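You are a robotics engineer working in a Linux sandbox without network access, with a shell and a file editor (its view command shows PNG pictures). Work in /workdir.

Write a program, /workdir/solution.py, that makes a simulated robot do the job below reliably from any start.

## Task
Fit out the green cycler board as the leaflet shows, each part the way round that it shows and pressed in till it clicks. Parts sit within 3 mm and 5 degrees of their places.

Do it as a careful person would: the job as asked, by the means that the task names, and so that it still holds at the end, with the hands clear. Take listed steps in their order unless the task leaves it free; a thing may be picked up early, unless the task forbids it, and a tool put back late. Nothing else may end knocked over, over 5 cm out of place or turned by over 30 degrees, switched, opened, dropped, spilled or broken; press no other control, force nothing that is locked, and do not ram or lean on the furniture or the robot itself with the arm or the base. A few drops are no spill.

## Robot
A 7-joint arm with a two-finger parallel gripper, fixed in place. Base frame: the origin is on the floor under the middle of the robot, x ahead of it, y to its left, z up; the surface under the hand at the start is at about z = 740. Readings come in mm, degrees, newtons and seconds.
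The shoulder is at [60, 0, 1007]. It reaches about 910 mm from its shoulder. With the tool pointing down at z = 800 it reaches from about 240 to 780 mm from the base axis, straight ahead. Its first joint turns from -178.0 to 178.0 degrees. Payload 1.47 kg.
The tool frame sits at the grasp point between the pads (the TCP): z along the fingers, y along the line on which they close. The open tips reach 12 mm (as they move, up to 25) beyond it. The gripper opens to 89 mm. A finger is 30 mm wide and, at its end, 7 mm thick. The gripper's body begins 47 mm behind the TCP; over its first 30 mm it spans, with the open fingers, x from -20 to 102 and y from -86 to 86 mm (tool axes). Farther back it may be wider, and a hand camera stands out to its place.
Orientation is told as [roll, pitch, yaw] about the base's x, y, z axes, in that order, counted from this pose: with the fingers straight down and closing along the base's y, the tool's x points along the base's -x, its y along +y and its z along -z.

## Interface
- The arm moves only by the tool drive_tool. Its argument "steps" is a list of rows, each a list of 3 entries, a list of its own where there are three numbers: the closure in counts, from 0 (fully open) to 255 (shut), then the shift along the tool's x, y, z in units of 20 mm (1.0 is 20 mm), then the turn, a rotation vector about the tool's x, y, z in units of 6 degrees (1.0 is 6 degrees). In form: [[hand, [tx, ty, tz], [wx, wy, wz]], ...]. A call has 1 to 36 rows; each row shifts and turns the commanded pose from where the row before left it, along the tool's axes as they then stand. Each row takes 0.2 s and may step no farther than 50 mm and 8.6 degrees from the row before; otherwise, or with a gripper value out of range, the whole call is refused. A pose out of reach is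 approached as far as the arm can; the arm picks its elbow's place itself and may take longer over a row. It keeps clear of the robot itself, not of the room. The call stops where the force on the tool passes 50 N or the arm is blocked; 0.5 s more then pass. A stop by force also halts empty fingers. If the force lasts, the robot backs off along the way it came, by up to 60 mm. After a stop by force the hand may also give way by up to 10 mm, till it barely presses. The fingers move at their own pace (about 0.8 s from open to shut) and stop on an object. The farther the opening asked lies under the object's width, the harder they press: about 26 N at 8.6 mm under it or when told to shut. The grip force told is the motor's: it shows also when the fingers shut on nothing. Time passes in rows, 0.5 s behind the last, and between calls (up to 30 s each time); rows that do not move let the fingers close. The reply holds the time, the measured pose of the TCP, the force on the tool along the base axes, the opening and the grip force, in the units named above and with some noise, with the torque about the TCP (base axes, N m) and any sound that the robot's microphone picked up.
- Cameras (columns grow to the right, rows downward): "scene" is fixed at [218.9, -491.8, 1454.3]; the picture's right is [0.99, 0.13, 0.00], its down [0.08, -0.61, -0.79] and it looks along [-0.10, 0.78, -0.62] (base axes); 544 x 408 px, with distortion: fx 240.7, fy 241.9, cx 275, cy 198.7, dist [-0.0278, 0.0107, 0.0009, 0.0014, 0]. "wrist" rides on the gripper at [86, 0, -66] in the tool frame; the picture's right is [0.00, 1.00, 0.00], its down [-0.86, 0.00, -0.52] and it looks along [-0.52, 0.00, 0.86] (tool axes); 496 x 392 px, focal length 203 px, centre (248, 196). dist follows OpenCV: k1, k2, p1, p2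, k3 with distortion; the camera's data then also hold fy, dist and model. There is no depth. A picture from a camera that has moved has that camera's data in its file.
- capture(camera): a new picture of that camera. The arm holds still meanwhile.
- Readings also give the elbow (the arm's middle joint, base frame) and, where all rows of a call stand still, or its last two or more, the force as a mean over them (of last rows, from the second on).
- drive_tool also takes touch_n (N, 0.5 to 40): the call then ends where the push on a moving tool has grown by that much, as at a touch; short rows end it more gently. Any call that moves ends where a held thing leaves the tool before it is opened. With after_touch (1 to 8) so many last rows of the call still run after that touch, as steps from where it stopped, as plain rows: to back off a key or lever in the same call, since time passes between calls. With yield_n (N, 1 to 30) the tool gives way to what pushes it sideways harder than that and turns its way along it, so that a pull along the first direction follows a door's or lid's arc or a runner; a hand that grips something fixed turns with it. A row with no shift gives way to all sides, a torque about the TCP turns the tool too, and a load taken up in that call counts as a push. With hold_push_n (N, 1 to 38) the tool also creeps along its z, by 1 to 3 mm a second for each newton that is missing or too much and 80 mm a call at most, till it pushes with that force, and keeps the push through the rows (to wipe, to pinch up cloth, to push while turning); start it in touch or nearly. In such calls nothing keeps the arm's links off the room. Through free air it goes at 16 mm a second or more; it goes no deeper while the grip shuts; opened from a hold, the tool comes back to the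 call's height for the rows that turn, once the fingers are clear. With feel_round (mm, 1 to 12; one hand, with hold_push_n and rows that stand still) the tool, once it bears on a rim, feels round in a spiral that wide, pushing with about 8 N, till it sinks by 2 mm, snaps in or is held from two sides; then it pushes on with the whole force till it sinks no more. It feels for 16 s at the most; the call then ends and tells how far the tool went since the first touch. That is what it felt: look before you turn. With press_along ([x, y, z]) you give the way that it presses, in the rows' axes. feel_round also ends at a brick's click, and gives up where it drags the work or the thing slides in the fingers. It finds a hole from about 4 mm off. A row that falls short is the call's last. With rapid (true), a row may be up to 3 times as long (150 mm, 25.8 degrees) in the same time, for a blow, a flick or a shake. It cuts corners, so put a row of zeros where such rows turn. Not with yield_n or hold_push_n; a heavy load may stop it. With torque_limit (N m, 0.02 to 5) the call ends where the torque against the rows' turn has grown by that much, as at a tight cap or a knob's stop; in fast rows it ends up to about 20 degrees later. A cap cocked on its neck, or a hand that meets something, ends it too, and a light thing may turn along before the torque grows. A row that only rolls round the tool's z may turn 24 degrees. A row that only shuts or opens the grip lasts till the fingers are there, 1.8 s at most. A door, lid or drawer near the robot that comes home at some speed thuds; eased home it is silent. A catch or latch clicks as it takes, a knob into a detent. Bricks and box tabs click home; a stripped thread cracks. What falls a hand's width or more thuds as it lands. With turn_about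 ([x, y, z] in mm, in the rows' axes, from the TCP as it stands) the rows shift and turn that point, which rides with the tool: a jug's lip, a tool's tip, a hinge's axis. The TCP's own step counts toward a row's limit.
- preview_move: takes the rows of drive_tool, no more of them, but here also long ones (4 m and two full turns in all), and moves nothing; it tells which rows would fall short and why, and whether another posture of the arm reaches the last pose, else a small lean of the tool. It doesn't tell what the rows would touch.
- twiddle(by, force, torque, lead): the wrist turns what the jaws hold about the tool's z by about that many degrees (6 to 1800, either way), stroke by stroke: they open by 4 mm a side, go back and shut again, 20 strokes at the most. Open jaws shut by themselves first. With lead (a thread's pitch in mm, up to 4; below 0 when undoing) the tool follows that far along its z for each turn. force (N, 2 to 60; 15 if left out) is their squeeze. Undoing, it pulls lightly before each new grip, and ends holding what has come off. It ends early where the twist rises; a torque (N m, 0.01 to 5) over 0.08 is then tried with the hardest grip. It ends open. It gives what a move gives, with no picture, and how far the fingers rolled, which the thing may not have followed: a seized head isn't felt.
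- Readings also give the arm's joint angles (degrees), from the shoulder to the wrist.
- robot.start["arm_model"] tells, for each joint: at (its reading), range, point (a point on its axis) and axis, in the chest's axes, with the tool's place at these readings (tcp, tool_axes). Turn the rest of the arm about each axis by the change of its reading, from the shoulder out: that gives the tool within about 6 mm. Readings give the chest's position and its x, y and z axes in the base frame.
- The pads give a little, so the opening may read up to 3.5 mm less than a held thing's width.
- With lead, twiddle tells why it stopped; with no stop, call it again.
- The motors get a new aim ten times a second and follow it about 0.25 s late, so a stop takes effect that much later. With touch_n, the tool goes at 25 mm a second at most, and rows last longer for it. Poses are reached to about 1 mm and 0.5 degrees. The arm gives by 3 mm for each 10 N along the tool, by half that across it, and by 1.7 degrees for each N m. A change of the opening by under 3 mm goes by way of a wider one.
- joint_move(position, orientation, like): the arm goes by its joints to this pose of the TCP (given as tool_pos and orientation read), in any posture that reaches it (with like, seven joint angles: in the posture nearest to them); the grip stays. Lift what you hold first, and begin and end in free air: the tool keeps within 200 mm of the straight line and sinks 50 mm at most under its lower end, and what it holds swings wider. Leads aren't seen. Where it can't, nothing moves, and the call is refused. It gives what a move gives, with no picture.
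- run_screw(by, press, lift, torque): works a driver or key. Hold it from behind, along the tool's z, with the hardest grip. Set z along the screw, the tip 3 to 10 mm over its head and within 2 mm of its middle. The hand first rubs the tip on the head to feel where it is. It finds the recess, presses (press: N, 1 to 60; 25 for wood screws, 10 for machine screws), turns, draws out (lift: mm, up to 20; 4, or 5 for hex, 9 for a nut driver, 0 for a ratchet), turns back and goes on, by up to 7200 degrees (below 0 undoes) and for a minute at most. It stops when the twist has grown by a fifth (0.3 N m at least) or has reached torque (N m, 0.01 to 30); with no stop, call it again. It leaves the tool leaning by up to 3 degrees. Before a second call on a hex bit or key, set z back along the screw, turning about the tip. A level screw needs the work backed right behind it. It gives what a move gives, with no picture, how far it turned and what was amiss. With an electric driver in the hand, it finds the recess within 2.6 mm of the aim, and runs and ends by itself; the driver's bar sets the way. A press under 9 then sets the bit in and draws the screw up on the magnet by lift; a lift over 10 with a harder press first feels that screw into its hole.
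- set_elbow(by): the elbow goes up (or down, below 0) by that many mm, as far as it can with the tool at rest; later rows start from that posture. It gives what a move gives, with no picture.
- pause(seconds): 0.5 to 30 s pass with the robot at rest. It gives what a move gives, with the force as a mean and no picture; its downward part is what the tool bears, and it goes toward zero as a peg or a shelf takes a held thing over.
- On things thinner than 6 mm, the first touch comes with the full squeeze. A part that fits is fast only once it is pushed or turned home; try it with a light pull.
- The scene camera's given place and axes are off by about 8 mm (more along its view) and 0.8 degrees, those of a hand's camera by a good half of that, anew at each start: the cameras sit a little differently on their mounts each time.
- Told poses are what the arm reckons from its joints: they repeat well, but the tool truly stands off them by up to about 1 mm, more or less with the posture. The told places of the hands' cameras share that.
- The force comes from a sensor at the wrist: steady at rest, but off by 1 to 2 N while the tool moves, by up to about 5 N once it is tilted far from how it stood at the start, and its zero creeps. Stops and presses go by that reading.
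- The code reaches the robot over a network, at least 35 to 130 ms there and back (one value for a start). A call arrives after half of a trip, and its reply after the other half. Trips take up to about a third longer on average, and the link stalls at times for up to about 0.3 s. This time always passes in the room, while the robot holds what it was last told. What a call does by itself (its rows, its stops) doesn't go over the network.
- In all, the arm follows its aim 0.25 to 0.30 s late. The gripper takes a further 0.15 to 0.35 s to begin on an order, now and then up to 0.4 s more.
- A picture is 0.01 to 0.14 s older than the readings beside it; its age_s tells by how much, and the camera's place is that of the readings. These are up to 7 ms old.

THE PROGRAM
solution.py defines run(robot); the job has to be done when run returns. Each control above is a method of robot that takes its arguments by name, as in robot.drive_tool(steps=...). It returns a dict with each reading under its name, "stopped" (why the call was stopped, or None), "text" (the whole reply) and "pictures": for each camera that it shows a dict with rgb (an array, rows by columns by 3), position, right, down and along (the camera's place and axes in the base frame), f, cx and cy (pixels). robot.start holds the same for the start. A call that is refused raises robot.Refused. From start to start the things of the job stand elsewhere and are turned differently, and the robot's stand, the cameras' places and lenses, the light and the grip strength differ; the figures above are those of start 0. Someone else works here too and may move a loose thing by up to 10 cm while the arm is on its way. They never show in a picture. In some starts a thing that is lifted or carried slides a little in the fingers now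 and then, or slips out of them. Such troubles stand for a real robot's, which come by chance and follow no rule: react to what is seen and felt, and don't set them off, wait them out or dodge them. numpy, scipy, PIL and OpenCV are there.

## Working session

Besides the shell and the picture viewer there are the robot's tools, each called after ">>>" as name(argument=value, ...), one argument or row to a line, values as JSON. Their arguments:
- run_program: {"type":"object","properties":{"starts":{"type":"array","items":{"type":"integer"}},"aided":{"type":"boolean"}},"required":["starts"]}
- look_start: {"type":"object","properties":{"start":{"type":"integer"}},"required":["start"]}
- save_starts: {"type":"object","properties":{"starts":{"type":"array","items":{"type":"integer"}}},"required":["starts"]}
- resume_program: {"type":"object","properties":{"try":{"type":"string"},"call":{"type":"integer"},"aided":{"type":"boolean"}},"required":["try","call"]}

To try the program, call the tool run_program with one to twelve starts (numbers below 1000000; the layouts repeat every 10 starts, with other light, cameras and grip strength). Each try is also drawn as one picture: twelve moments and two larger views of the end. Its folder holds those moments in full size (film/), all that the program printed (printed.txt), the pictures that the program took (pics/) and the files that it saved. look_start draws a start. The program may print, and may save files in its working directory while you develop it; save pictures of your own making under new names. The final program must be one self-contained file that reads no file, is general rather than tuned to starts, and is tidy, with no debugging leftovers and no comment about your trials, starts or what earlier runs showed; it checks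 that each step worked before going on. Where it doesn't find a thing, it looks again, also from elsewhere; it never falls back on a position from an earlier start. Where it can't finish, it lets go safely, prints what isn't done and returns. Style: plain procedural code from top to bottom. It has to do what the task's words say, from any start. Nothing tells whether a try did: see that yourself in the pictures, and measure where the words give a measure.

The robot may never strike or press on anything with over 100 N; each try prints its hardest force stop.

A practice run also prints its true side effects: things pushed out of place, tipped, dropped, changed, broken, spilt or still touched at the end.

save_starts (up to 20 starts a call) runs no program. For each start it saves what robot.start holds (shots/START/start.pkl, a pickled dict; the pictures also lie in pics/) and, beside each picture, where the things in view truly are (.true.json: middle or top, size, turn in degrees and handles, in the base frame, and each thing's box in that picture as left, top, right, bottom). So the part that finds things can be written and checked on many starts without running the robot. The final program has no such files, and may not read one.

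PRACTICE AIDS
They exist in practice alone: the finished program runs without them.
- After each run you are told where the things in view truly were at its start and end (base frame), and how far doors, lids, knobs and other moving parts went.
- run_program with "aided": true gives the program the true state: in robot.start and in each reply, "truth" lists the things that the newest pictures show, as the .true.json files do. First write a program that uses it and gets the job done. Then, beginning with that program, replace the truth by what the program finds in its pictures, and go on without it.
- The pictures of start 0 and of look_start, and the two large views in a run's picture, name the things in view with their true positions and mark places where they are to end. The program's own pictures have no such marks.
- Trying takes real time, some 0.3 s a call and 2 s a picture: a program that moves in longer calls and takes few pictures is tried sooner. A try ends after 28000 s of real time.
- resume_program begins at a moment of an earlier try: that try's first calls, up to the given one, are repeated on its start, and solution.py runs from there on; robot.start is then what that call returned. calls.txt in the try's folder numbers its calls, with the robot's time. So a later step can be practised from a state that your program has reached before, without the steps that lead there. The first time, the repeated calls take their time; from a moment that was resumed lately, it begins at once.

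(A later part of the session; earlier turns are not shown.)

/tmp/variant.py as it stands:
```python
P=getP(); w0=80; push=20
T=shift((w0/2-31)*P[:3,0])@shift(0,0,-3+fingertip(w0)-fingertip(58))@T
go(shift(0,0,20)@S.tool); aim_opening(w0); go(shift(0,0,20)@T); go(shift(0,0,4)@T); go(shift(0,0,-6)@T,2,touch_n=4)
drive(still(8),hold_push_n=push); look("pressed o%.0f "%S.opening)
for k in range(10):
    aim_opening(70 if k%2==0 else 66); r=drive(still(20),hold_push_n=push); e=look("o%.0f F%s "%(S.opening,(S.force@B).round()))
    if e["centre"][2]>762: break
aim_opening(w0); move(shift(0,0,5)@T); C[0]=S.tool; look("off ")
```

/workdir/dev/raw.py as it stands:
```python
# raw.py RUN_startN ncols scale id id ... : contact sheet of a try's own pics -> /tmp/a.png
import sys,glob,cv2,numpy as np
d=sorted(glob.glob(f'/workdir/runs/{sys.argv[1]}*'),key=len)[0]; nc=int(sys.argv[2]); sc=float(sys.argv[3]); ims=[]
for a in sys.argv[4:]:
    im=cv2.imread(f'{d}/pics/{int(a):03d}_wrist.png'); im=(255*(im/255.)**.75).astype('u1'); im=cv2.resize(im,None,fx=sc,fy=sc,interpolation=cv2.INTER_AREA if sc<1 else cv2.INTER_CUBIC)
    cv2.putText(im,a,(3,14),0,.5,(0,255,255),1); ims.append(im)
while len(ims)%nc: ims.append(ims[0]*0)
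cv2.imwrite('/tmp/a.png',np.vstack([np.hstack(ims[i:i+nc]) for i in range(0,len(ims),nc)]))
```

View /tmp/a.png

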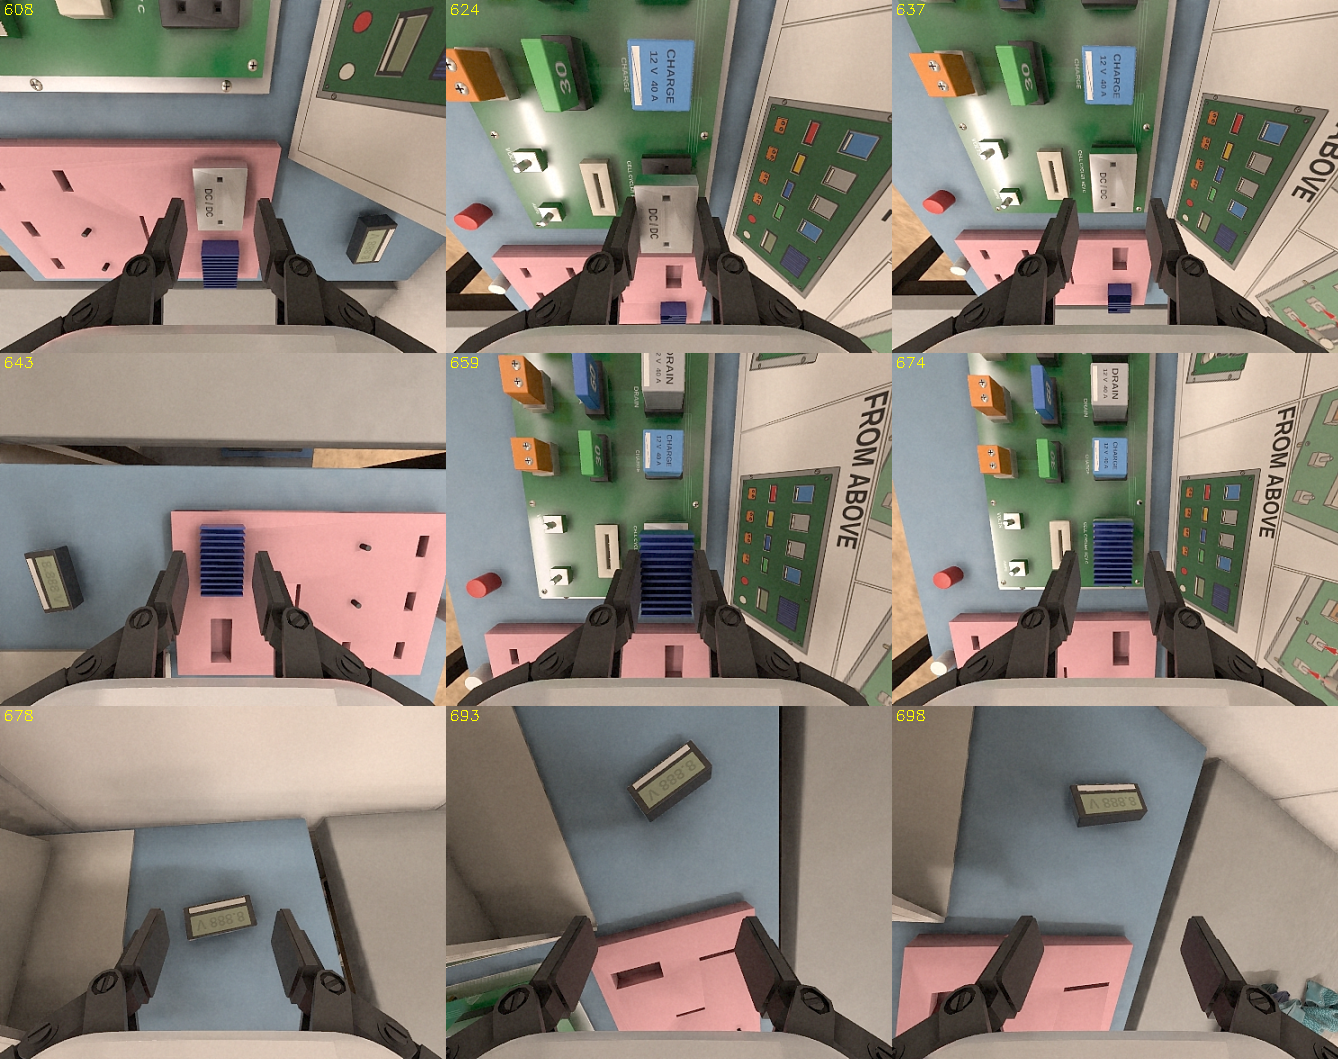

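```bash
cd /workdir; ls runs | grep -E 'start[0-9]*3$'; for r in $(ls runs | grep -E 'start[0-9]*3$'); do if [ -f runs/$r/log.txt ]; then echo "== $r"; grep -A14 "step 14" runs/$r/log.txt | cut -c1-190; fi; done | tail -80; cat dev/exp_res.py; cat dev/exp_conv.py
```

```text
004_start23
015_start33
022_start43
026_start23
036_start63
057_start73
061_start93
== 015_start33
== 022_start43
== 026_start23
 954 #81 ==== step 14 display
 954 #81 plan display 11.3 rest [295. 202.   7.] t0 y-172 tilt 50.0 50.0 [65. 66.] carry 1.9 press 19.3
 964 #82 track [-0.   0.1 -0.6  0.3] c2.08 e0.70
 964 #82 refit display 5 [295. 204.   6.] t10 y-172 c1.59 e0.61 lead 0.68
 964 #82 plan display 15.4 rest [295. 204.   6.] t10 y-172 tilt 42.0 40.0 [56. 36.] carry 4.7 press 74.3
 974 #83 track [ 0.   0.4 -0.1  0.3] c2.03 e0.76
 982 #83 shut 27.6 25.8 [-1.   0.7  1.1]
 990 #83 way 180 48  [-6.  0.  7.  0.  2. -0. -2.]
 992 #84 in hand [ 0. -0.  0.] c-0.75 e0.23 [-2.8  0.   4. ] c-0.80 e0.24 [ 3.3 -0.  11.3] c-0.11 e0.29 1.5 0 
 996 #84    > stopped in row 7: F changed by as much as was asked None [-0.8 -0.1  0.8] 27.6
 996 #84 set down [-0.6 -0.6  1. ] [-0.8 -0.1  0.8]
1000 #85 track [-0.1  0.1 -0.   0.2] c-1.14 e0.21
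1006 #86 refit display 1 [-289.   63.   21.] t25 y82 c1.30 e0.35 lead 0.06
1014 #87 refit display 2 [-280.   65.   24.] t29 y-99 c1.56 e0.62 lead 0.38
1014 #87 plan display 1.6 seat [-280.   65.   24.] t29 y-99 tilt 29.0 0.0 [66. 66.] carry 0.7 press 1.3
== 036_start63
 899 #73 ==== step 14 display
 899 #73 plan display 11.0 rest [295. 202.   7.] t1 y-172 tilt 50.0 50.0 [70. 66.] carry 2.4 press 28.9
 910 #74 track [-0.  -0.2 -0.6  0.3] c2.10 e0.73
 910 #74 refit display 5 [295. 202.   7.] t0 y-172 c1.51 e0.69 lead 0.42
 920 #74 shut 57.2 55.8 [-1.3  0.2 -0.5]
 929 #74 way 230 19  [-3. -0.  3.  0. -1. -1.  1.]
 932 #75 in hand [ 0.  -0.2  0. ] c0.46 e0.22 [-3.8  0.   4. ] c0.95 e0.24 [-6.1  0.2  7.8] c0.96 e0.24 0.1 0 
 936 #75    > stopped in row 6: F changed by as much as was asked None [-0.8 -0.8  0.4] 57.2
 936 #75 set down [-0.   0.3 -0.2] [-0.8 -0.8  0.4]
 941 #76 track [-0.2  0.2  0.1  0.2] c-1.20 e0.18
 951 #77 refit display 1 [-288.   19.   25.] t28 y126 c1.22 e0.23 lead 0.01
 958 #78 refit display 2 [-282.   22.   24.] t29 y-49 c1.62 e0.65 lead 0.34
 958 #78 plan display 1.7 seat [-282.   22.   24.] t29 y-49 tilt 29.0 0.0 [66. 66.] carry 0.7 press 1.3
 964 #79 track [ 0.6  0.  -0.5  0.6] c1.31 e0.76
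 988 #80 in hand [-0.3  0.1 -0.2] c1.73 e0.61 [-4.3 -0.3  3.9] c1.48 e0.51 [-1.5  0.2  1.3] c1.53 e0.67 0.4 0 
== 057_start73
 929 #76 ==== step 14 display
 929 #76 plan display 11.8 rest [296. 203.   8.] t1 y-172 tilt 51.0 50.0 [65. 66.] carry 2.4 press 28.9
 939 #77 track [ 0.1 -0.1 -0.2  0.2] c2.05 e0.80
 939 #77 refit display 5 [296. 203.   8.] t3 y-172 c1.56 e0.70 lead 0.70
 949 #77 shut 57.9 55.8 [ 0.2 -0.3 -0.1]
 960 #77 way 230 17  [-3.  0.  3. -0. -1. -1.  1.]
 963 #78 in hand [-0.  -0.4 -0. ] c1.54 e0.29 [-3.8 -0.3  4. ] c1.55 e0.29 [-5.3  0.1  8.5] c1.52 e0.31 0.4 0 
 967 #78    > stopped in row 7: F changed by as much as was asked None [ 0.2  0.2 -0.1] 57.9
 967 #78 set down [-1.1  0.5  1.2] [ 0.2  0.2 -0.1]
 972 #79 track [-0.2 -0.2 -0.1  1.1] c1.63 e0.38
 972 #79 plan display 1.3 seat [-276.   28.   24.] t0 y-59 tilt 0.0 0.0 [36. 36.] carry 0.5 press 1.0
 978 #80 track [-0.  -0.2 -0.   2.2] c1.18 e0.40
 999 #81 in hand [-0.1  0.9  0. ] c1.74 e0.75 [-3.9  0.7  3.8] c1.82 e0.59 [-4.5  0.7  8.9] c1.82 e0.35 0.7 1 
1002 #81    > stopped in row 6: F changed by as much as was asked None [ 0.6  0.2 -0.1] 26.1
1002 #81 touch [ 0.5  0.2  5.3 -0.1  0.  -0.1] [ 0.6  0.2 -0.1] 0
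def now(robot):
    r=robot.capture(camera="wrist"); e=[e for e in r.get("truth") or [] if "conv" in e["name"]][0]
    d=(np.array(e["centre"])-(781,95,760))@B
    return shift(e["centre"][0],e["centre"][1],757)@turn("z",e["yaw"]), "%d/%d z%d y%d t%d"%(*d.round(),e["yaw"]+131,e["tilt"]), e
def wide(P,x,z,a,w): 
    return max([P@shift(x,0,z)@pose(FINGERS_DOWN)@turn("y",s*a)@shift(0,0,-fingertip(w)) for s in (1,-1)],key=lambda T:T[:2,2]@T[:2,3])
def long(P,x,z,w,a=0):
    return max([P@shift(x,0,z)@turn("z",s)@pose(FINGERS_DOWN)@turn("y",b)@shift(0,0,-fingertip(w)) for b in (a,-a) for s in (90,-90)],key=lambda T:T[:2,2]@T[:2,3]-0.1*T[:2,0]@T[:2,3])
def run2(robot):
    global T0
    st=robot.start
    if "arm_model" not in st: st.update({k:v for k,v in pickle.load(open("/workdir/shots/1/start.pkl","rb")).items() if k in("arm_model","chest axes","chest position")})
    setup_exp(robot); n=which(); out=[]; W=round(S.opening); aim_opening(W); T=S.tool; C[0]=T; P=None
    def look(tag):
        nonlocal P
        P,s,e=now(robot); out.append(tag+s); return e
    def stroke(w,rate,rise,T):
        set_opening(w); C[0]=T; go(shift(0,0,rise)@T,rate); e=look(""); set_opening(w+5); C[0]=S.tool; return e
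    def lift():
        aim_opening(W); go(shift(0,0,20)@S.tool); go(shift(0,0,20)@T); go(T); drive(still(3)); f0,t0=S.force,S.torque; set_opening(0); free=True
        for h in (16,28):
            if free: move(shift(0,0,h)@T,stride=4); drive(still(6)); free=S.opening>33 and f0[2]-S.force[2]<2.2 and np.linalg.norm(S.torque-t0)<0.2
        look("FREE " if free else "lift "); return free
    look("start "); rel=inv(P)@T
    exec(open("/tmp/variant.py").read(),{**globals(),**locals(),"getP":lambda:P})
    T=P@rel; lift()
    _print(" | ".join(out), "hits", len(HITS))
def run(robot):
    try: run2(robot)
    except SystemExit: pass

_photo = photograph
def photograph():
    v = _photo(); t = KEPT[-1].get("truth") or []
    s = [(e["name"][:6], e["centre"], e.get("yaw"), e.get("tilt")) for e in t if "conv" in e["name"]]
    if len(KEPT) > 21 and s != getattr(S, "last", None) and s and s[0][1][0] > 720: note("   truth", s)
    S.last = s
    return v
_print = print
def print(*a, file=None):
    if file: _print(*a, file=file)
def fit_out():
    one = np.linalg.norm(S.board[:2, 3] - (492, 270)) < 6
    for shape, at in STEPS[12:14] if one else STEPS[:4]:
        note("==== step", shape.name); ok = fit_part(shape, S.board @ shift(at)); note("result", ok)
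        if not ok: return
```

```bash
cd /workdir; paste <(ls runs/061_start91/pics | grep wrist.png | sed 's/_wrist.png//' | sort -n | tail -n +2) <(grep capture runs/061_start91/calls.txt | awk '{print $1"/"$2}') | awk '{printf "%s=%s ", $1, $2} END{print ""}'
```

```text
006=5/10.5 013=10/19.3 018=14/25.5 021=17/29.1 026=21/35.0 033=26/49.5 039=31/57.9 044=35/64.8 048=38/68.6 051=41/71.4 055=44/74.8 060=48/79.9 063=51/82.9 070=56/91.7 076=61/100.1 081=65/104.4 084=68/108.0 089=72/113.4 094=76/120.7 099=80/127.7 105=85/165.1 124=101/188.5 133=109/200.6 139=114/209.1 154=127/231.7 167=139/247.6 172=144/254.3 190=160/278.9 200=169/291.7 204=173/295.8 223=190/321.8 236=202/337.4 242=208/350.0 258=223/371.5 266=230/380.0 272=236/390.1 291=253/415.2 304=265/431.0 311=271/441.4 329=288/466.1 336=295/475.3 341=300/481.7 364=321/516.1 368=325/523.3 371=328/527.6 375=332/533.6 381=338/543.1 388=344/553.3 394=350/562.8 400=356/572.9 407=362/582.4 413=368/592.6 419=374/602.1 426=380/612.5 432=386/622.0 438=392/632.3 445=398/641.8 451=404/652.0 457=410/661.7 463=416/671.9 470=422/681.4 476=428/691.6 482=434/701.0 489=440/711.3 495=446/720.8 501=452/731.0 507=458/740.6 514=464/750.9 520=470/760.4 527=477/776.3 541=490/796.3 548=497/804.6 553=502/810.2 570=518/832.7 582=530/849.4 587=535/860.4 604=551/882.4 611=558/890.8 617=564/900.2 636=582/927.5 648=594/943.1 653=599/951.2 665=611/969.1 677=622/982.4 682=627/988.7 697=642/1010.4 708=653/1024.0 714=658/1030.4 730=674/1053.5 741=685/1066.7 745=689/1071.5 762=705/1094.0 769=712/1103.0 774=717/1110.5 790=732/1143.2 796=738/1151.7 802=744/1161.6 808=750/1170.8 828=769/1214.6 832=773/1221.5 835=776/1225.5 839=780/1231.0 845=786/1239.4 852=793/1250.3 858=799/1259.8 876=816/1283.5 882=822/1292.0 888=828/1302.3 894=834/1311.0 911=850/1345.3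 917=856/1353.7 923=862/1363.8 929=868/1373.0 935=874/1383.8 952=890/1407.1 958=896/1415.6 965=903/1426.7 971=909/1435.1 987=925/1469.5 993=931/1477.9 1000=937/1488.1 1005=942/1494.9 1021=958/1516.5 1027=964/1525.0 1034=971/1536.2 1040=977/1545.1 1057=993/1579.1 1063=999/1587.7 1069=1005/1597.8 1075=1011/1608.3 1091=1027/1631.7 1097=1033/1640.2 1104=1039/1650.4 1120=1055/1683.4 1126=1061/1691.9 1133=1068/1702.6 1139=1074/1711.2 1144=1079/1718.1 1161=1095/1746.2 1167=1101/1754.5 1173=1107/1764.7 1179=1113/1774.9 1185=1119/1786.8 1199=1133/1807.6 1205=1139/1815.9 1211=1145/1825.9 1218=1151/1835.4 1231=1164/1856.2 1246=1179/1876.5 1258=1191/1892.3 1263=1196/1900.3 1268=1201/1907.2 1272=1205/1914.4 1275=1208/1918.3 1279=1212/1924.5 1292=1224/1940.9 1303=1235/1954.6 1308=1240/1962.4 1320=1252/1978.5 1331=1263/1992.0 1336=1268/2000.3 1341=1273/2010.5 1344=1276/2012.7 1348=1280/2017.6 1354=1286/2026.8 1361=1292/2037.2 1367=1298/2046.8 1373=1304/2057.1 1379=1310/2066.7 1385=1316/2077.0 1391=1322/2086.2 1397=1328/2096.1 1403=1334/2105.3 1409=1340/2115.0 1415=1346/2124.3 1421=1352/2134.2 1428=1358/2143.6 1434=1364/2153.4 1440=1370/2162.7 1446=1376/2172.6 1452=1382/2181.9 1458=1388/2191.7 1464=1394/2201.0 1470=1400/2210.9 1476=1406/2220.2 1482=1412/2230.0 1488=1418/2239.2 1494=1424/2249.0 1501=1430/2258.1 1507=1436/2267.8 1513=1442/2276.1 1519=1448/2286.0 1524=1453/2293.8 1529=1458/2301.1 1549=1478/2345.6 1555=1484/2353.8 1561=1490/2364.0 1568=1496/2372.6 1574=1502/2381.7 1594=1522/2424.7 1600=1528/2433.1 1606=1534/2443.2 1612=1540/2451.9 1617=1545/2459.4 1632=1560/2479.9 1638=1566/2488.3 1645=1572/2498.4 1651=1578/2507.7 1667=1594/2543.8 1673=1600/2551.9 1680=1607/2562.7 1686=1613/2571.1 1691=1618/2576.9 1708=1635/2600.5 1714=1641/2608.9 1720=1647/2619.0 1737=1663/2652.6 1743=1669/2660.7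 1750=1676/2673.1 1764=1690/2694.8 1770=1696/2703.2 1776=1702/2713.1 1791=1717/2745.1 1796=1722/2752.4 1802=1728/2762.4 1808=1733/2770.0 1812=1737/2775.2 1829=1754/2799.8 1835=1760/2807.9 1841=1766/2817.9 1846=1771/2825.6 1861=1786/2858.9 1866=1791/2866.4 1872=1797/2876.4 1877=1802/2884.1 1883=1808/2893.0 1896=1821/2910.8 1902=1826/2918.1 1908=1832/2928.0 1913=1837/2935.6 1918=1842/2941.8 1936=1860/2970.9 1941=1865/2978.4 1947=1871/2988.3 1952=1876/2996.0 1958=1882/3006.4 1978=1902/3046.0 1983=1907/3056.1 1986=1910/3058.4 
```

```bash
cd /workdir; sed -n 296,333p runs/061_start91/calls.txt | tr '\n' ';'; python dev/raw.py 061_start91 3 0.9 311 329 336 341 364 368 371 375 381
```

```text
296 477.5 s drive_tool;297 479.3 s joint_move;298 480.7 s drive_tool;299 481.6 s drive_tool;300 481.7 s capture;301 482.8 s drive_tool;302 483.9 s drive_tool;303 484.9 s drive_tool;304 485.9 s drive_tool;305 486.9 s drive_tool;306 488.2 s drive_tool;307 489.6 s drive_tool;308 490.8 s drive_tool;309 491.9 s drive_tool;310 494.8 s drive_tool;311 497.3 s drive_tool;312 498.7 s drive_tool;313 501.6 s joint_move;314 504.4 s joint_move;315 507.8 s joint_move;316 509.2 s drive_tool;317 510.3 s drive_tool;318 512.3 s drive_tool;319 514.4 s joint_move;320 516.0 s drive_tool;321 516.1 s capture;322 519.4 s joint_move;323 522.4 s joint_move;324 523.2 s drive_tool;325 523.3 s capture;326 526.7 s joint_move;327 527.5 s drive_tool;328 527.6 s capture;329 531.7 s joint_move;330 532.7 s drive_tool;331 533.5 s drive_tool;332 533.6 s capture;333 535.8 s drive_tool;
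```

View /tmp/a.png

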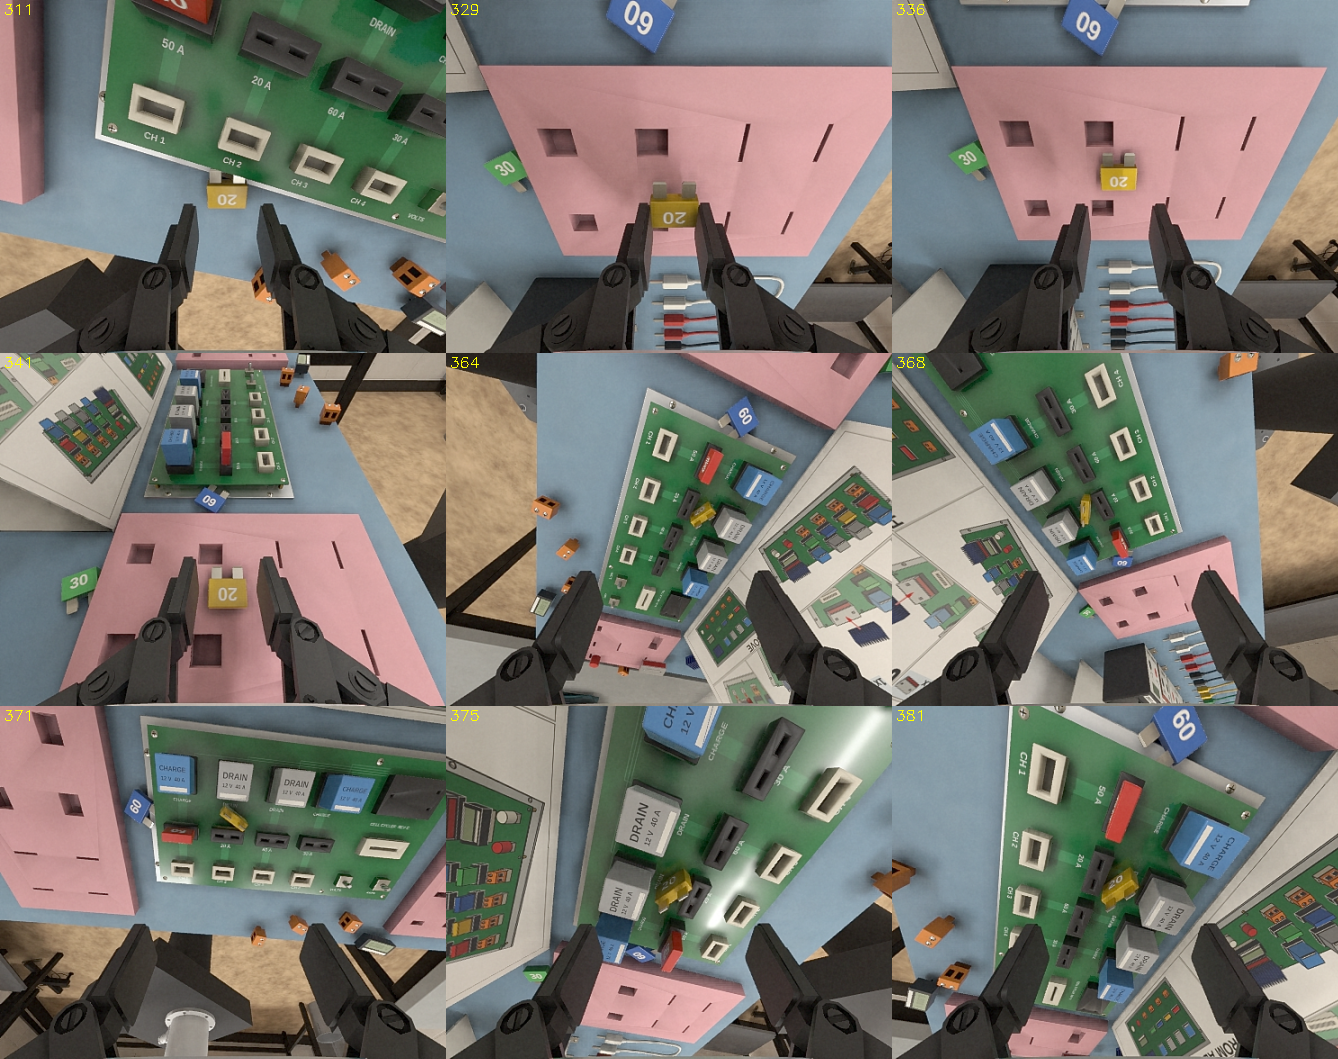

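```bash
cd /workdir
grep -l "" runs/*/log.txt | wc -l; grep -H -i -E "left the|leaves|slipp|thud|no plan" runs/0[2-6]*/log.txt | cut -c1-170 | awk -F: '{k=$1; c[k]++; if (c[k]<=3) print}' | head -50; cat dev/drops.py; grep -n "def setup_exp" -A25 dev/exp_rattle.py
```

```text
81
runs/023_start22/log.txt:1494 #126    > the held thing left the tool None [1.4 0.  0.5] 0.0
runs/023_start27/log.txt:1598 #115    > the held thing left the tool None [0.4 0.6 0.2] 0.0
runs/023_start27/log.txt:1734 #125    > stopped in row 1: the held thing left the tool None [ 0.5  1.6 -1.8] 0.0
runs/026_start21/log.txt: 913 #75    > stopped in row 3: the held thing left the tool None [-0.2 -1.1  0.5] 0.0
runs/026_start21/log.txt: 956 #78    > stopped in row 1: the held thing left the tool None [-0.5 -0.8  0.1] 0.0
runs/026_start21/log.txt:1028 #85    > stopped in row 3: the held thing left the tool None [-0.1 -1.  -0.1] 0.0
runs/027_start21/log.txt: 932 #-1    > stopped in row 1: the held thing left the tool None [ 0.4 -1.6  4. ] 0.0
runs/028_start1/log.txt:  31 #-1    > stopped in row 5: the held thing left the tool None [1.8 1.4 1.2] 0.0
runs/036_start60/log.txt: 862 #69    > the held thing left the tool None [0.3 0.3 0.9] 0.0
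runs/036_start67/log.txt: 725 #70    > the held thing left the tool thud [ 1.9 -0.1 -0.1] 0.0
runs/036_start67/log.txt:1039 #89    > the held thing left the tool None [0.3 0.2 0. ] 0.0
runs/036_start67/log.txt:2006 #171    > the held thing left the tool None [ 0.2  0.3 -0.2] 0.0
runs/037_start1/log.txt: 346 #33    > stopped in row 9: the held thing left the tool None [ 0.4 -0.3  0.2] 27.5
runs/037_start1/log.txt: 406 #38    > the held thing left the tool thud [ 0.5 -0.8 -0.1] 0.0
runs/037_start1/log.txt: 604 #56    > stopped in row 9: the held thing left the tool None [ 0.8 -0.6  0.2] 47.2
runs/037_start11/log.txt: 174 #21    > stopped in row 9: the held thing left the tool None [ 0.2  0.1 -0.1] 22.0
runs/037_start11/log.txt: 225 #26    > stopped in row 9: the held thing left the tool None [-0.1  0.3 -1.2] 0.0
runs/037_start11/log.txt: 342 #35    > stopped in row 9: the held thing left the tool None [ 0.9  0.2 -0.3] 12.3
runs/037_start21/log.txt: 193 #23    > stopped in row 9: the held thing left the tool None [-0.3  0.  -0.5] 0.0
runs/037_start21/log.txt: 283 #29    > stopped in row 9: the held thing left the tool None [-0.4 -0.7 -0.3] 16.0
runs/037_start21/log.txt: 338 #34    > stopped in row 9: the held thing left the tool None [-0.7 -1.4 -1.4] 2.8
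runs/037_start31/log.txt: 175 #21    > stopped in row 9: the held thing left the tool None [ 0.  -0.1 -0.4] 0.0
runs/037_start31/log.txt: 291 #31    > stopped in row 9: the held thing left the tool None [-0.1  0.4  0.1] 14.0
runs/037_start31/log.txt: 341 #36    > stopped in row 9: the held thing left the tool None [ 0.1  0.6 -0.5] 13.5
runs/041_start1/log.txt: 171 #21    > stopped in row 11: the held thing left the tool None [-0.1 -0.2  0.1] 0.0
runs/041_start1/log.txt: 280 #31    > stopped in row 11: the held thing left the tool None [0.5 0.1 0.1] 14.0
runs/041_start11/log.txt: 171 #21    > stopped in row 3: the held thing left the tool None [-0.2  0.5 -1.5] 0.0
runs/041_start11/log.txt: 298 #29    > stopped in row 10: the held thing left the tool None [ 0.6  0.1 -0.4] 6.8
runs/041_start11/log.txt: 348 #33    > stopped in row 9: the held thing left the tool None [ 0.5  0.1 -0.4] 20.7
runs/041_start21/log.txt: 190 #23    > stopped in row 11: the held thing left the tool None [-0.2 -1.1  0.1] 0.0
runs/041_start21/log.txt: 274 #29    > stopped in row 8: the held thing left the tool None [ 0.  -0.9 -0.5] 14.8
runs/041_start31/log.txt: 175 #21    > stopped in row 11: the held thing left the tool None [ 0.4 -0.4  0.1] 0.0
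runs/041_start31/log.txt: 232 #26    > stopped in row 11: the held thing left the tool None [0.2 0.1 0.2] 0.0
runs/041_start31/log.txt: 288 #31    > stopped in row 9: the held thing left the tool None [-0.2  0.3  0. ] 0.0
runs/043_start21/log.txt: 479 #42    > stopped in row 10: the held thing left the tool None [-0.4 -0.9 -0.7] 12.4
runs/043_start21/log.txt: 531 #46    > stopped in row 11: the held thing left the tool None [ 0.4 -1.  -0.9] 12.4
runs/043_start21/log.txt: 669 #56    > stopped in row 11: the held thing left the tool None [-0.4 -1.3 -0.3] 0.0
runs/048_start71/log.txt: 546 #45    > the held thing left the tool None [3.5 1.  1. ] 0.0
runs/048_start71/log.txt: 768 #62    > stopped in row 1: the held thing left the tool None [-0.3 -0.2  0.5] 0.0
runs/048_start71/log.txt:1506 #111    > stopped in row 9: the held thing left the tool None [ 0.1 -0.3  0.3] 23.1
runs/048_start77/log.txt: 278 #27    > stopped in row 8: the held thing left the tool None [0.4 0.7 0.6] 0.0
runs/056_start1/log.txt: 246 #24    > stopped in row 16: the held thing left the tool None [-1.   0.6  8.5] 70.0
runs/056_start1/log.txt: 247 #24    > stopped in row 1: the held thing left the tool None [-0.6  0.5  8.7] 61.2
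runs/056_start1/log.txt: 299 #28    > stopped in row 11: the held thing left the tool None [-0.1 -0.6  0. ] 0.0
runs/056_start11/log.txt: 274 #29    > stopped in row 11: the held thing left the tool None [ 0.3  0.5 -0.9] 0.0
runs/056_start21/log.txt: 175 #21    > stopped in row 11: the held thing left the tool None [-0.5 -0.8 -1.2] 1.2
runs/056_start21/log.txt: 240 #26    > stopped in row 7: the held thing left the tool None [ 1.2  0.9 -4.3] 36.0
runs/056_start21/log.txt: 319 #30    > stopped in row 20: the held thing left the tool None [-4.9 -0.1  9.4] 68.8
runs/056_start31/log.txt: 374 #32    > stopped in row 1: the held thing left the tool None [-1.1  2.   9.2] 62.8
runs/056_start31/log.txt: 438 #37    > stopped in row 11: the held thing left the tool None [-0.3  0.2  0.2] 0.0
# drops.py seed count: a part lands at random near where it lay, or on its way; is there a plan?
import sys; sys.path.insert(0,'/workdir/dev')
from replan import *
rng=np.random.default_rng(int(sys.argv[1])); bad=[]
RUNS='048_start70 048_start71 048_start72 057_start73 057_start74 048_start75 057_start76 048_start77 057_start78 057_start79'.split()
def case(rng):
    run=rng.choice(RUNS); scene(run,21); k=rng.integers(17); pool=list(S.loose); S.fitted=[]
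    for sh,at in STEPS[:k]:
        p=next((p for p in pool if p.shape is sh),None)
        if p: pool=[q for q in pool if q is not p]; p.pose=S.board@shift(at); S.fitted.append(p)
    p=next((p for p in pool if p.shape is STEPS[k][0]),None)
    if p is None: return
    S.loose=pool; lay_ground(); a,b=middle_of(p),on_board(*STEPS[k][1]); t=rng.choice([0,0,rng.random(),1])
    H=height_map(placed(pool,p),S.heights)
    for _ in range(200):
        at=a+t*(b-a)+np.r_[rng.normal(0,35,2),0]; F=steady_faces(p.shape); face=F[rng.integers(len(F))]
        if p.shape.name in('converter','heat sink','display') and abs(face[2,0])>.5: continue
        T=resting_on(p.shape,face,at,rng.uniform(0,360)); T[2,3]+=depths_in(H,T[None],p.shape.rim)[0]
        q=apply(inv(S.board),middle_of(SimpleNamespace(pose=T,shape=p.shape)))
        low=apply(T,p.shape.rim); ground=T.copy(); 
        cell=(apply(inv(S.board),low)[:,:2]-MAP_LOW).astype(int); h=H[cell[:,1].clip(0,759),cell[:,0].clip(0,1239)]
        if np.ptp(h)<3 and h.max()<20 and BENCH[0][0]<q[0]<BENCH[0][1]-15 and BENCH[1][0]+15<q[1]<BENCH[1][1]: p.pose=T; return run,k,p,t
if __name__=='__main__':
  for i in range(int(sys.argv[2])):
    c=case(rng)
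    if c: print(c[0][-1],c[1],'t%.1f r%.0f'%(c[3],np.linalg.norm(c[2].pose[:2,3])),end=' '); tell(c[2]); sys.stdout.flush()
```

```bash
cd /workdir; cat src/g_find.py
```

```text
# ---------------------------------------------------------------- finding things

CUBE_TURNS = np.array([pose(R) for R in Rotation.create_group("O").as_matrix()])
RESTING = np.array([turn("z", yaw) @ T for T in CUBE_TURNS for yaw in range(0, 90, 10)])
ANY_TURNS = np.array([pose(R) for R in Rotation.random(400, 0).as_matrix()])


def brightness(paint):
    return np.log(np.add(PAINTS[paint][:3], 8)).mean()


def best_views(views, middle, count):
    """The few views that show a place from nearest and from the most different sides."""
    worth, ways = [], [unit(view.cam[:3, 3] - middle) for view in views]
    for view in views:
        pixel, depth = project(view, apply(inv(view.cam), corners_of(middle + 5 * UP, (8, 8, 3))))
        seen = in_picture(view, pixel, depth) & (nearest(view.depth, pixel) > depth - 8)
        worth.append(seen.mean() ** 2 / np.linalg.norm(view.cam[:3, 3] - middle) ** 1.5)
    chosen = []
    while len(chosen) < count and max(worth, default=0) > 1e-5:
        chosen.append(int(np.argmax(worth)))
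        worth = [w * (n != chosen[-1]) * min(1, 0.4 + np.linalg.norm(way - ways[chosen[-1]])) for n, (w, way) in enumerate(zip(worth, ways))]
    return [views[n] for n in chosen]


def views_round(views, shape, middle, reach, others):
    """The pieces of these views round a place, each with its evidence for the paint of every piece of a part."""
    pieces = [piece for piece in (cut(view, middle, reach, others) for view in views) if piece is not None]
    for piece in pieces:
        found = {paint: evidence(piece, paint) for paint in {b.paint for b in shape.pieces} - set(PRINTS)}
        plain = found[shape.paint].clip(0)
        piece.evidence = np.dstack([plain if b.paint in PRINTS else np.maximum(found[b.paint], plain / 2) if is_mark(b) else found[b.paint]
                                    for b in shape.pieces])
    return pieces


def colour_fit(views, shape, Ts, fine):
    """For each pose: the area of the part's skin that the colours and marks bear out, less the area that they speak against,
    and the area that should show."""
    skin = np.float32(shape.skins[fine])
    piece, borne, shown = skin[:, 8].astype(int), np.zeros(len(Ts)), np.zeros(len(Ts))
    pins = np.array([n > 0 and not is_mark(b) for n, b in enumerate(shape.pieces)])[piece]
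    for view in views:
        M = inv(view.cam) @ Ts
        eye = np.float32(inv(M)[:, :3, 3])
        facing = (eye @ skin[:, 3:6].T - (skin[:, :3] * skin[:, 3:6]).sum(1)) / np.linalg.norm(eye, axis=1)[:, None]
        facing[:, pins] *= ~blocked(2 * skin[None, pins, :3] - eye[:, None], eye[:, None], shape.inner[0][:1], shape.inner[1][:1])
        pixel, depth = project(view, apply(np.float32(M), skin[:, :3]))
        rows, columns = view.depth.shape
        row, column = (pixel[..., 1] + 0.5).clip(0, rows - 1).astype(int), (pixel[..., 0] + 0.5).clip(0, columns - 1).astype(int)
        area = facing.clip(0) * skin[:, 6] * in_picture(view, pixel, depth, 0) * (view.depth[row, column] > depth - 3)
        borne += (area * view.evidence[row, column, piece]).sum(1)
        shown += (area * (view.expected[row, column] != BLANK)).sum(1)
        for paint, mark, plain in shape.marks if fine else ():
            due = PRINTS[paint] if paint in PRINTS else 0.4 * (brightness(paint) - brightness(shape.paint))
            if abs(due) > 0.08:
                on, off = ((area[:, k] * view.light[row[:, k], column[:, k]]).sum(1) / (area[:, k].sum(1) + 1e-6) for k in (mark, plain))
                borne += 3 * area[:, mark].sum(1) * (((on - off) / due).clip(-0.3, 1) - 0.4)
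    return borne, shown


def unsupported(shape, Ts):
    """By how much a part at each pose would float in the air, or reach into the bench and what stands on it."""
    floats = -depths_in(S.ground_high, Ts, shape.rim)
    sinks = np.maximum(depths_in(S.ground_low, Ts, shape.rim[shape.rim[:, 2] >= 0]), S.board[2, 3] - apply(Ts, shape.corners)[..., 2].min(1))
    return (floats - 1.5).clip(0, 10) + (sinks - 1.5).clip(0)


def merit(views, shape, Ts, fine):
    """How well each pose agrees with the views, for a part that rests on something unless the views show it in the hand."""
    total = colour_fit(views, shape, Ts, fine)[0]
    if not S.held:
        total -= 1.0 * len(views) * np.prod(shape.body.half) ** (1 / 3) * unsupported(shape, Ts)
    if fine:
        found, count = edge_support(views, shape, Ts)
        total += 8 * (found - 0.35 * count)
    return total


def climb(views, shape, Ts, sizes, free=np.eye(6)):
    """Tries random steps of these sizes (mm) from each pose, and keeps the best. free's rows are the shifts and turns that may be made."""
    rng = np.random.default_rng(1)
    for size in sizes:
        steps = rng.normal(size=(len(Ts), 12, len(free))) @ free * size * np.repeat([1, 1.2 / shape.body.half.max()], 3)
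        steps[:, 0], steps[:, 1:5, 3:], steps[:, 5:9, :3] = 0, 0, 0
        middles = nudged(np.eye(4), np.repeat(np.hstack([Ts[:, :3] @ np.r_[shape.body.mid, 1], 0 * Ts[:, 0, :3]]), 12, 0))
        tried = nudged(middles, steps.reshape(-1, 6)) @ inv(middles) @ np.repeat(Ts, 12, 0)
        Ts = tried[merit(views, shape, tried, False).reshape(-1, 12).argmax(1) + 12 * np.arange(len(Ts))]
    return Ts


def set_down(shape, Ts):
    """These poses raised or lowered until the part rests on something."""
    Ts = Ts.copy()
    Ts[:, 2, 3] += depths_in(S.ground_low, Ts, shape.rim)
    return Ts


def best_of(views, shape, Ts, count, fine):
    """The best few of these poses that differ from each other."""
    kept = np.zeros((0, 4, 4))
    for T in Ts[np.argsort(-merit(views, shape, Ts, fine))]:
        if len(kept) < count and not same_pose(shape, kept, T, 2, 12).any():
            kept = np.concatenate([kept, T[None]])
    return kept


def same_pose(shape, Ts, T, mm, degrees):
    if shape.round:
        apart = np.degrees(np.arccos((Ts[..., :3, 2] @ T[:3, 2]).clip(-1, 1)))
    else:
        apart = np.min([angle_between(Ts, T @ turn("z", a)) for a in shape.fits], 0)
    return (apart < degrees) & (np.linalg.norm((Ts - T)[..., :3, :] @ np.r_[shape.body.mid, 1], axis=-1) < mm)


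def turned_over(shape, Ts):
    """These poses with the part's body left where it is, but its faces swapped in all ways that keep roughly its outline."""
    middle, half = shift(shape.body.mid), shape.body.half
    swaps = CUBE_TURNS[np.abs(np.log(np.abs(CUBE_TURNS[:, :3, :3]) @ half / half)).max(1) < 0.4]
    return (Ts[:, None] @ middle @ swaps @ inv(middle)).reshape(-1, 4, 4)


def judge(views, shape, Ts):
    """The best of these poses, with how well colours and edges bear it out (up to about 1), and its lead over the next."""
    Ts = best_of(views, shape, Ts, 2, True)
    merits, (borne, shown), (found, count) = merit(views, shape, Ts, True), colour_fit(views, shape, Ts, True), edge_support(views, shape, Ts)
    least = 2 * np.prod(shape.body.half) ** (2 / 3) * max(len(views), 2) / 2
    colour, edges = borne[0] / max(shown[0], least), found[0] / max(count[0], 30)
    return SimpleNamespace(shape=shape, pose=Ts[0], colour=colour, edges=edges, sure=edges + min(colour, 0.6) / 2,
                           lead=(merits[0] - merits[-1]) / max(shown[0], least) if len(Ts) > 1 else 1.0)


def locate(views, shape, middle, others, seeds=()):
    """The pose of a part that lies about here, whichever way up."""
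    views = views_round(views, shape, middle, shape.body.half.max() + 20, others)
    level, leaning = (shift(middle) @ turns @ shift(-shape.body.mid) for turns in (RESTING, ANY_TURNS))
    level = climb(views, shape, best_of(views, shape, set_down(shape, level), 16, False), [3, 2, 2, 1, 1], np.eye(6)[[0, 1, 5]])
    leaning = climb(views, shape, best_of(views, shape, np.concatenate([leaning, set_down(shape, leaning)]), 16, False), [3, 3, 2, 2])
    Ts = np.concatenate([best_of(views, shape, level, 5, False), climb(views, shape, best_of(views, shape, leaning, 6, False), [2, 1.5, 1, 1])])
    Ts = np.array([*Ts, *refine(views, shape, Ts, [5, 4, 3, 3, 2, 2]), *seeds])
    for _ in range(2):
        Ts = best_of(views, shape, Ts, 3, True)
        Ts = best_of(views, shape, turned_over(shape, Ts), 10, True)
        Ts = np.concatenate([Ts, set_down(shape, Ts[:4]), climb(views, shape, Ts[:6], [1.5, 1, 0.7])])
        Ts = refine(views, shape, Ts, [4, 3, 3, 2, 2, 2])
    return judge(views, shape, Ts)


def grid_of(bounds, cell, heights):
    """Points in the base frame, by height, y and x of the board's frame."""
    z, y, x = np.meshgrid(heights, np.arange(*bounds[1], cell), np.arange(*bounds[0], cell), indexing="ij")
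    return np.float32(apply(S.board, np.stack([x, y, z], -1)))


def spots(views, shapes, bounds, others):
    """For each kind of part: the places where the views agree on its colours, best first."""
    points = grid_of(bounds, 4, np.arange(3, 56, 4))
    total, count = np.zeros((len(shapes),) + points.shape[:-1], np.float32), np.zeros(points.shape[:-1], np.float32)
    for view in views:
        view = cut(view, None, None, others)
        pixel, depth = project(view, apply(np.float32(inv(view.cam)), points))
        seen = in_picture(view, pixel, depth) & (depth < 600)
        seen[seen] = (nearest(view.depth, pixel[seen]) > depth[seen]) & (nearest(view.expected, pixel[seen]) != BLANK)
        count += seen
        for k, shape in enumerate(shapes):
            found = np.max([evidence(view, b.paint) * (1 if b.paint == shape.paint or b.paint == "screen" else 0.3)
                            for b in shape.pieces if b.paint not in PRINTS], 0)
            total[k][seen] += nearest(found, pixel[seen])
    for k, shape in enumerate(shapes):
        size = np.prod(shape.body.half) ** (1 / 3) / 4
        agreed = np.where(count > 1, total[k] / (count + 1), 0).clip(0) ** 2
        agreed = (ndimage.gaussian_filter(agreed, 0.55 * size, mode="constant") * np.linspace(1.1, 0.7, len(points))[:, None, None]
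                  - 1.5 * ndimage.gaussian_filter(agreed.mean(0), 2.2 * size))
        peaks = np.argwhere((agreed == ndimage.maximum_filter(agreed, int(4 * size) | 1)) & (agreed > 0.03))
        yield sorted(((agreed[tuple(p)], points[tuple(p)].astype(float)) for p in peaks), key=lambda spot: -spot[0])


def find_holders(views):
    """The foam holders' poses."""
    points = grid_of(BENCH, 2, [17])[0]
    total, count = np.zeros(points.shape[:2]), np.zeros(points.shape[:2])
    for view in views:
        found, seen = from_above(view, points, evidence(view, "foam"))
        total, count = total + found * seen, count + seen
    foam, holders = np.float32(total / (count + 1)), []
    x, y = np.meshgrid(*[np.arange(-160, 161, 2.0)] * 2)
    scores = []
    for yaw in range(0, 180, 3):
        u, v = np.abs(apply(turn("z", -yaw), np.dstack([x, y, 0 * x]))).transpose(2, 0, 1)[:2]
        pattern = np.float32((u < 80) & (v < 120)) * 2 - ((u < 90) & (v < 130))
        scores.append(cv2.filter2D(foam, -1, np.float32(pattern / np.abs(pattern).sum()), borderType=cv2.BORDER_CONSTANT))
    scores = np.array(scores)
    while scores.max() > 0.3:
        n, row, column = np.unravel_index(scores.argmax(), scores.shape)
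        T = shift(points[row, column] - 17 * UP) @ pose(S.board[:3, :3]) @ turn("z", 3 * n)
        near = [cut(view, None, None, []) for view in views if np.linalg.norm((view.cam - T)[:2, 3]) < 330]
        holders.append(refine(near, HOLDER, T[None], [6, 6, 4, 3, 2, 2], (T, np.diag([0, 0, 1e4, 1e8, 1e8, 0])))[0])
        scores[:, np.linalg.norm(points - points[row, column], axis=2) < 170] = 0
    return holders


def middle_of(part):
    return apply(part.pose, part.shape.body.mid)


def placed(parts, but=None):
    return [(part.shape, part.pose) for part in parts if part is not but]


def overlaps(part, others):
    """Whether a part's middle lies in one of these others, or theirs in it."""
    def inside(a, b):
        return (np.abs(apply(inv(b.pose), middle_of(a)) - b.shape.body.mid) < b.shape.body.half + 0.5 * a.shape.body.half.min()).all()

    return any(inside(part, other) or inside(other, part) for other in others)


def missing():
    """The kinds of part that have not all been found, with how many each lacks."""
    lacking = [(shape, sum(kind is shape for kind, _ in STEPS) - sum(part.shape is shape for part in S.loose + S.fitted)) for shape in KINDS]
    return [(shape, count) for shape, count in lacking if count > 0]


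def take_stock(views, bounds, least):
    """Looks in these views for the parts that are missing, and enters those that are sure enough."""
    lacking, found, known = missing(), [], placed(S.loose + S.fitted)
    for (shape, count), places in zip(lacking, spots(views, [shape for shape, _ in lacking], bounds, known)):
        for _, middle in places[:count + 7]:
            good = [part for part in found if part.sure > 0.85]
            taken = [middle_of(part) for part in good] + [spot for kind, spot in S.mistakes if kind is shape]
            if sum(part.shape is shape for part in good) < count and all(np.linalg.norm((middle - spot)[:2]) > 14 for spot in taken):
                near = best_views(views, middle, 5)
                if near:
                    found.append(locate(near, shape, middle, known + placed(good)))
                    found[-1].views, found[-1].tries = near, 0
    for part in sorted(found, key=lambda part: -part.sure):
        likely = part.sure > least and part.edges > 0.38 and middle_of(part)[2] < S.board[2, 3] + 80
        if likely and any(shape is part.shape for shape, _ in missing()) and not overlaps(part, S.loose + S.fitted):
            S.loose.append(part)


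def map_clutter(views):
    """A height map of what else stands on the bench: the space through which the views do not see what is known to lie behind."""
    bounds = [(low, low + size) for low, size in zip(MAP_LOW, MAP_SIZE[::-1])]
    points = grid_of(bounds, 4, np.arange(3, 160, 5))
    hidden, count = np.zeros(points.shape[:-1], np.float32), np.zeros(points.shape[:-1], np.float32)
    for view in views:
        view = cut(view, None, None, placed(S.loose + S.fitted))
        telling = np.isin(view.expected, [PAINT_NUMBER[paint] for paint in ("bench", "foam", "board")])
        due = LIKELY[view.expected, view.cells]
        strange = due < 0.1 * (ANY_PAINT[view.cells] - due) + ANY_COLOUR / 4
        for level, layer in enumerate(points):
            pixel, depth = project(view, apply(np.float32(inv(view.cam)), layer))
            seen = in_picture(view, pixel, depth) & (depth < 500)
            seen[seen] = nearest(telling, pixel[seen]) & (nearest(view.depth, pixel[seen]) > depth[seen])
            count[level] += seen
            hidden[level][seen] += nearest(strange, pixel[seen])
    filled = (hidden > 0.6 * count) & (count > 0)
    heights = np.float32(np.cumprod(ndimage.maximum_filter1d(filled, 3, 0), 0).sum(0) * 5.0 - 5).clip(0)
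    heights = cv2.resize(heights, MAP_SIZE[::-1], interpolation=cv2.INTER_NEAREST)
    known = widened(height_map(placed(S.loose), S.heights), [6])[..., 0]
    heights[((known > 0) & (heights < known + 25)) | (cv2.erode(on_bench(), np.ones((21, 21), np.uint8)) == 0)] = 0
    return heights


def on_bench():
    x, y = np.meshgrid(np.arange(MAP_SIZE[1]) + MAP_LOW[0], np.arange(MAP_SIZE[0]) + MAP_LOW[1])
    return np.uint8((x < BENCH[0][1]) & (y > BENCH[1][0]))


def find_rests(views):
    """Places on the bench and the holders that are level and plain, so that a part can be set down there."""
    level = (widened(np.maximum(S.heights, S.clutter), [24])[..., 0] + widened(-S.heights, [24])[..., 0] < 1) & (widened(1 - on_bench(), [45])[..., 0] == 0)
    rests = []
    for y in range(-140, 240, 12):
        for x in range(-360, 350, 12):
            cell = (y - MAP_LOW[1], x - MAP_LOW[0])
            if level[cell] and all(np.linalg.norm(on_board(x, y)[:2] - rest[:2]) > 35 for rest in rests):
                points = grid_of(((x - 20, x + 21), (y - 20, y + 21)), 1.5, [S.heights[cell]])[0]
                looks = [from_above(view, points, view.light) for view in best_views(views, on_board(x, y, S.heights[cell]), 2)]
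                if looks and all(np.abs(light - cv2.blur(light, (9, 9))).max() < 0.14 for light, _ in looks):
                    rests.append(on_board(x, y, S.heights[cell]))
    return rests
```

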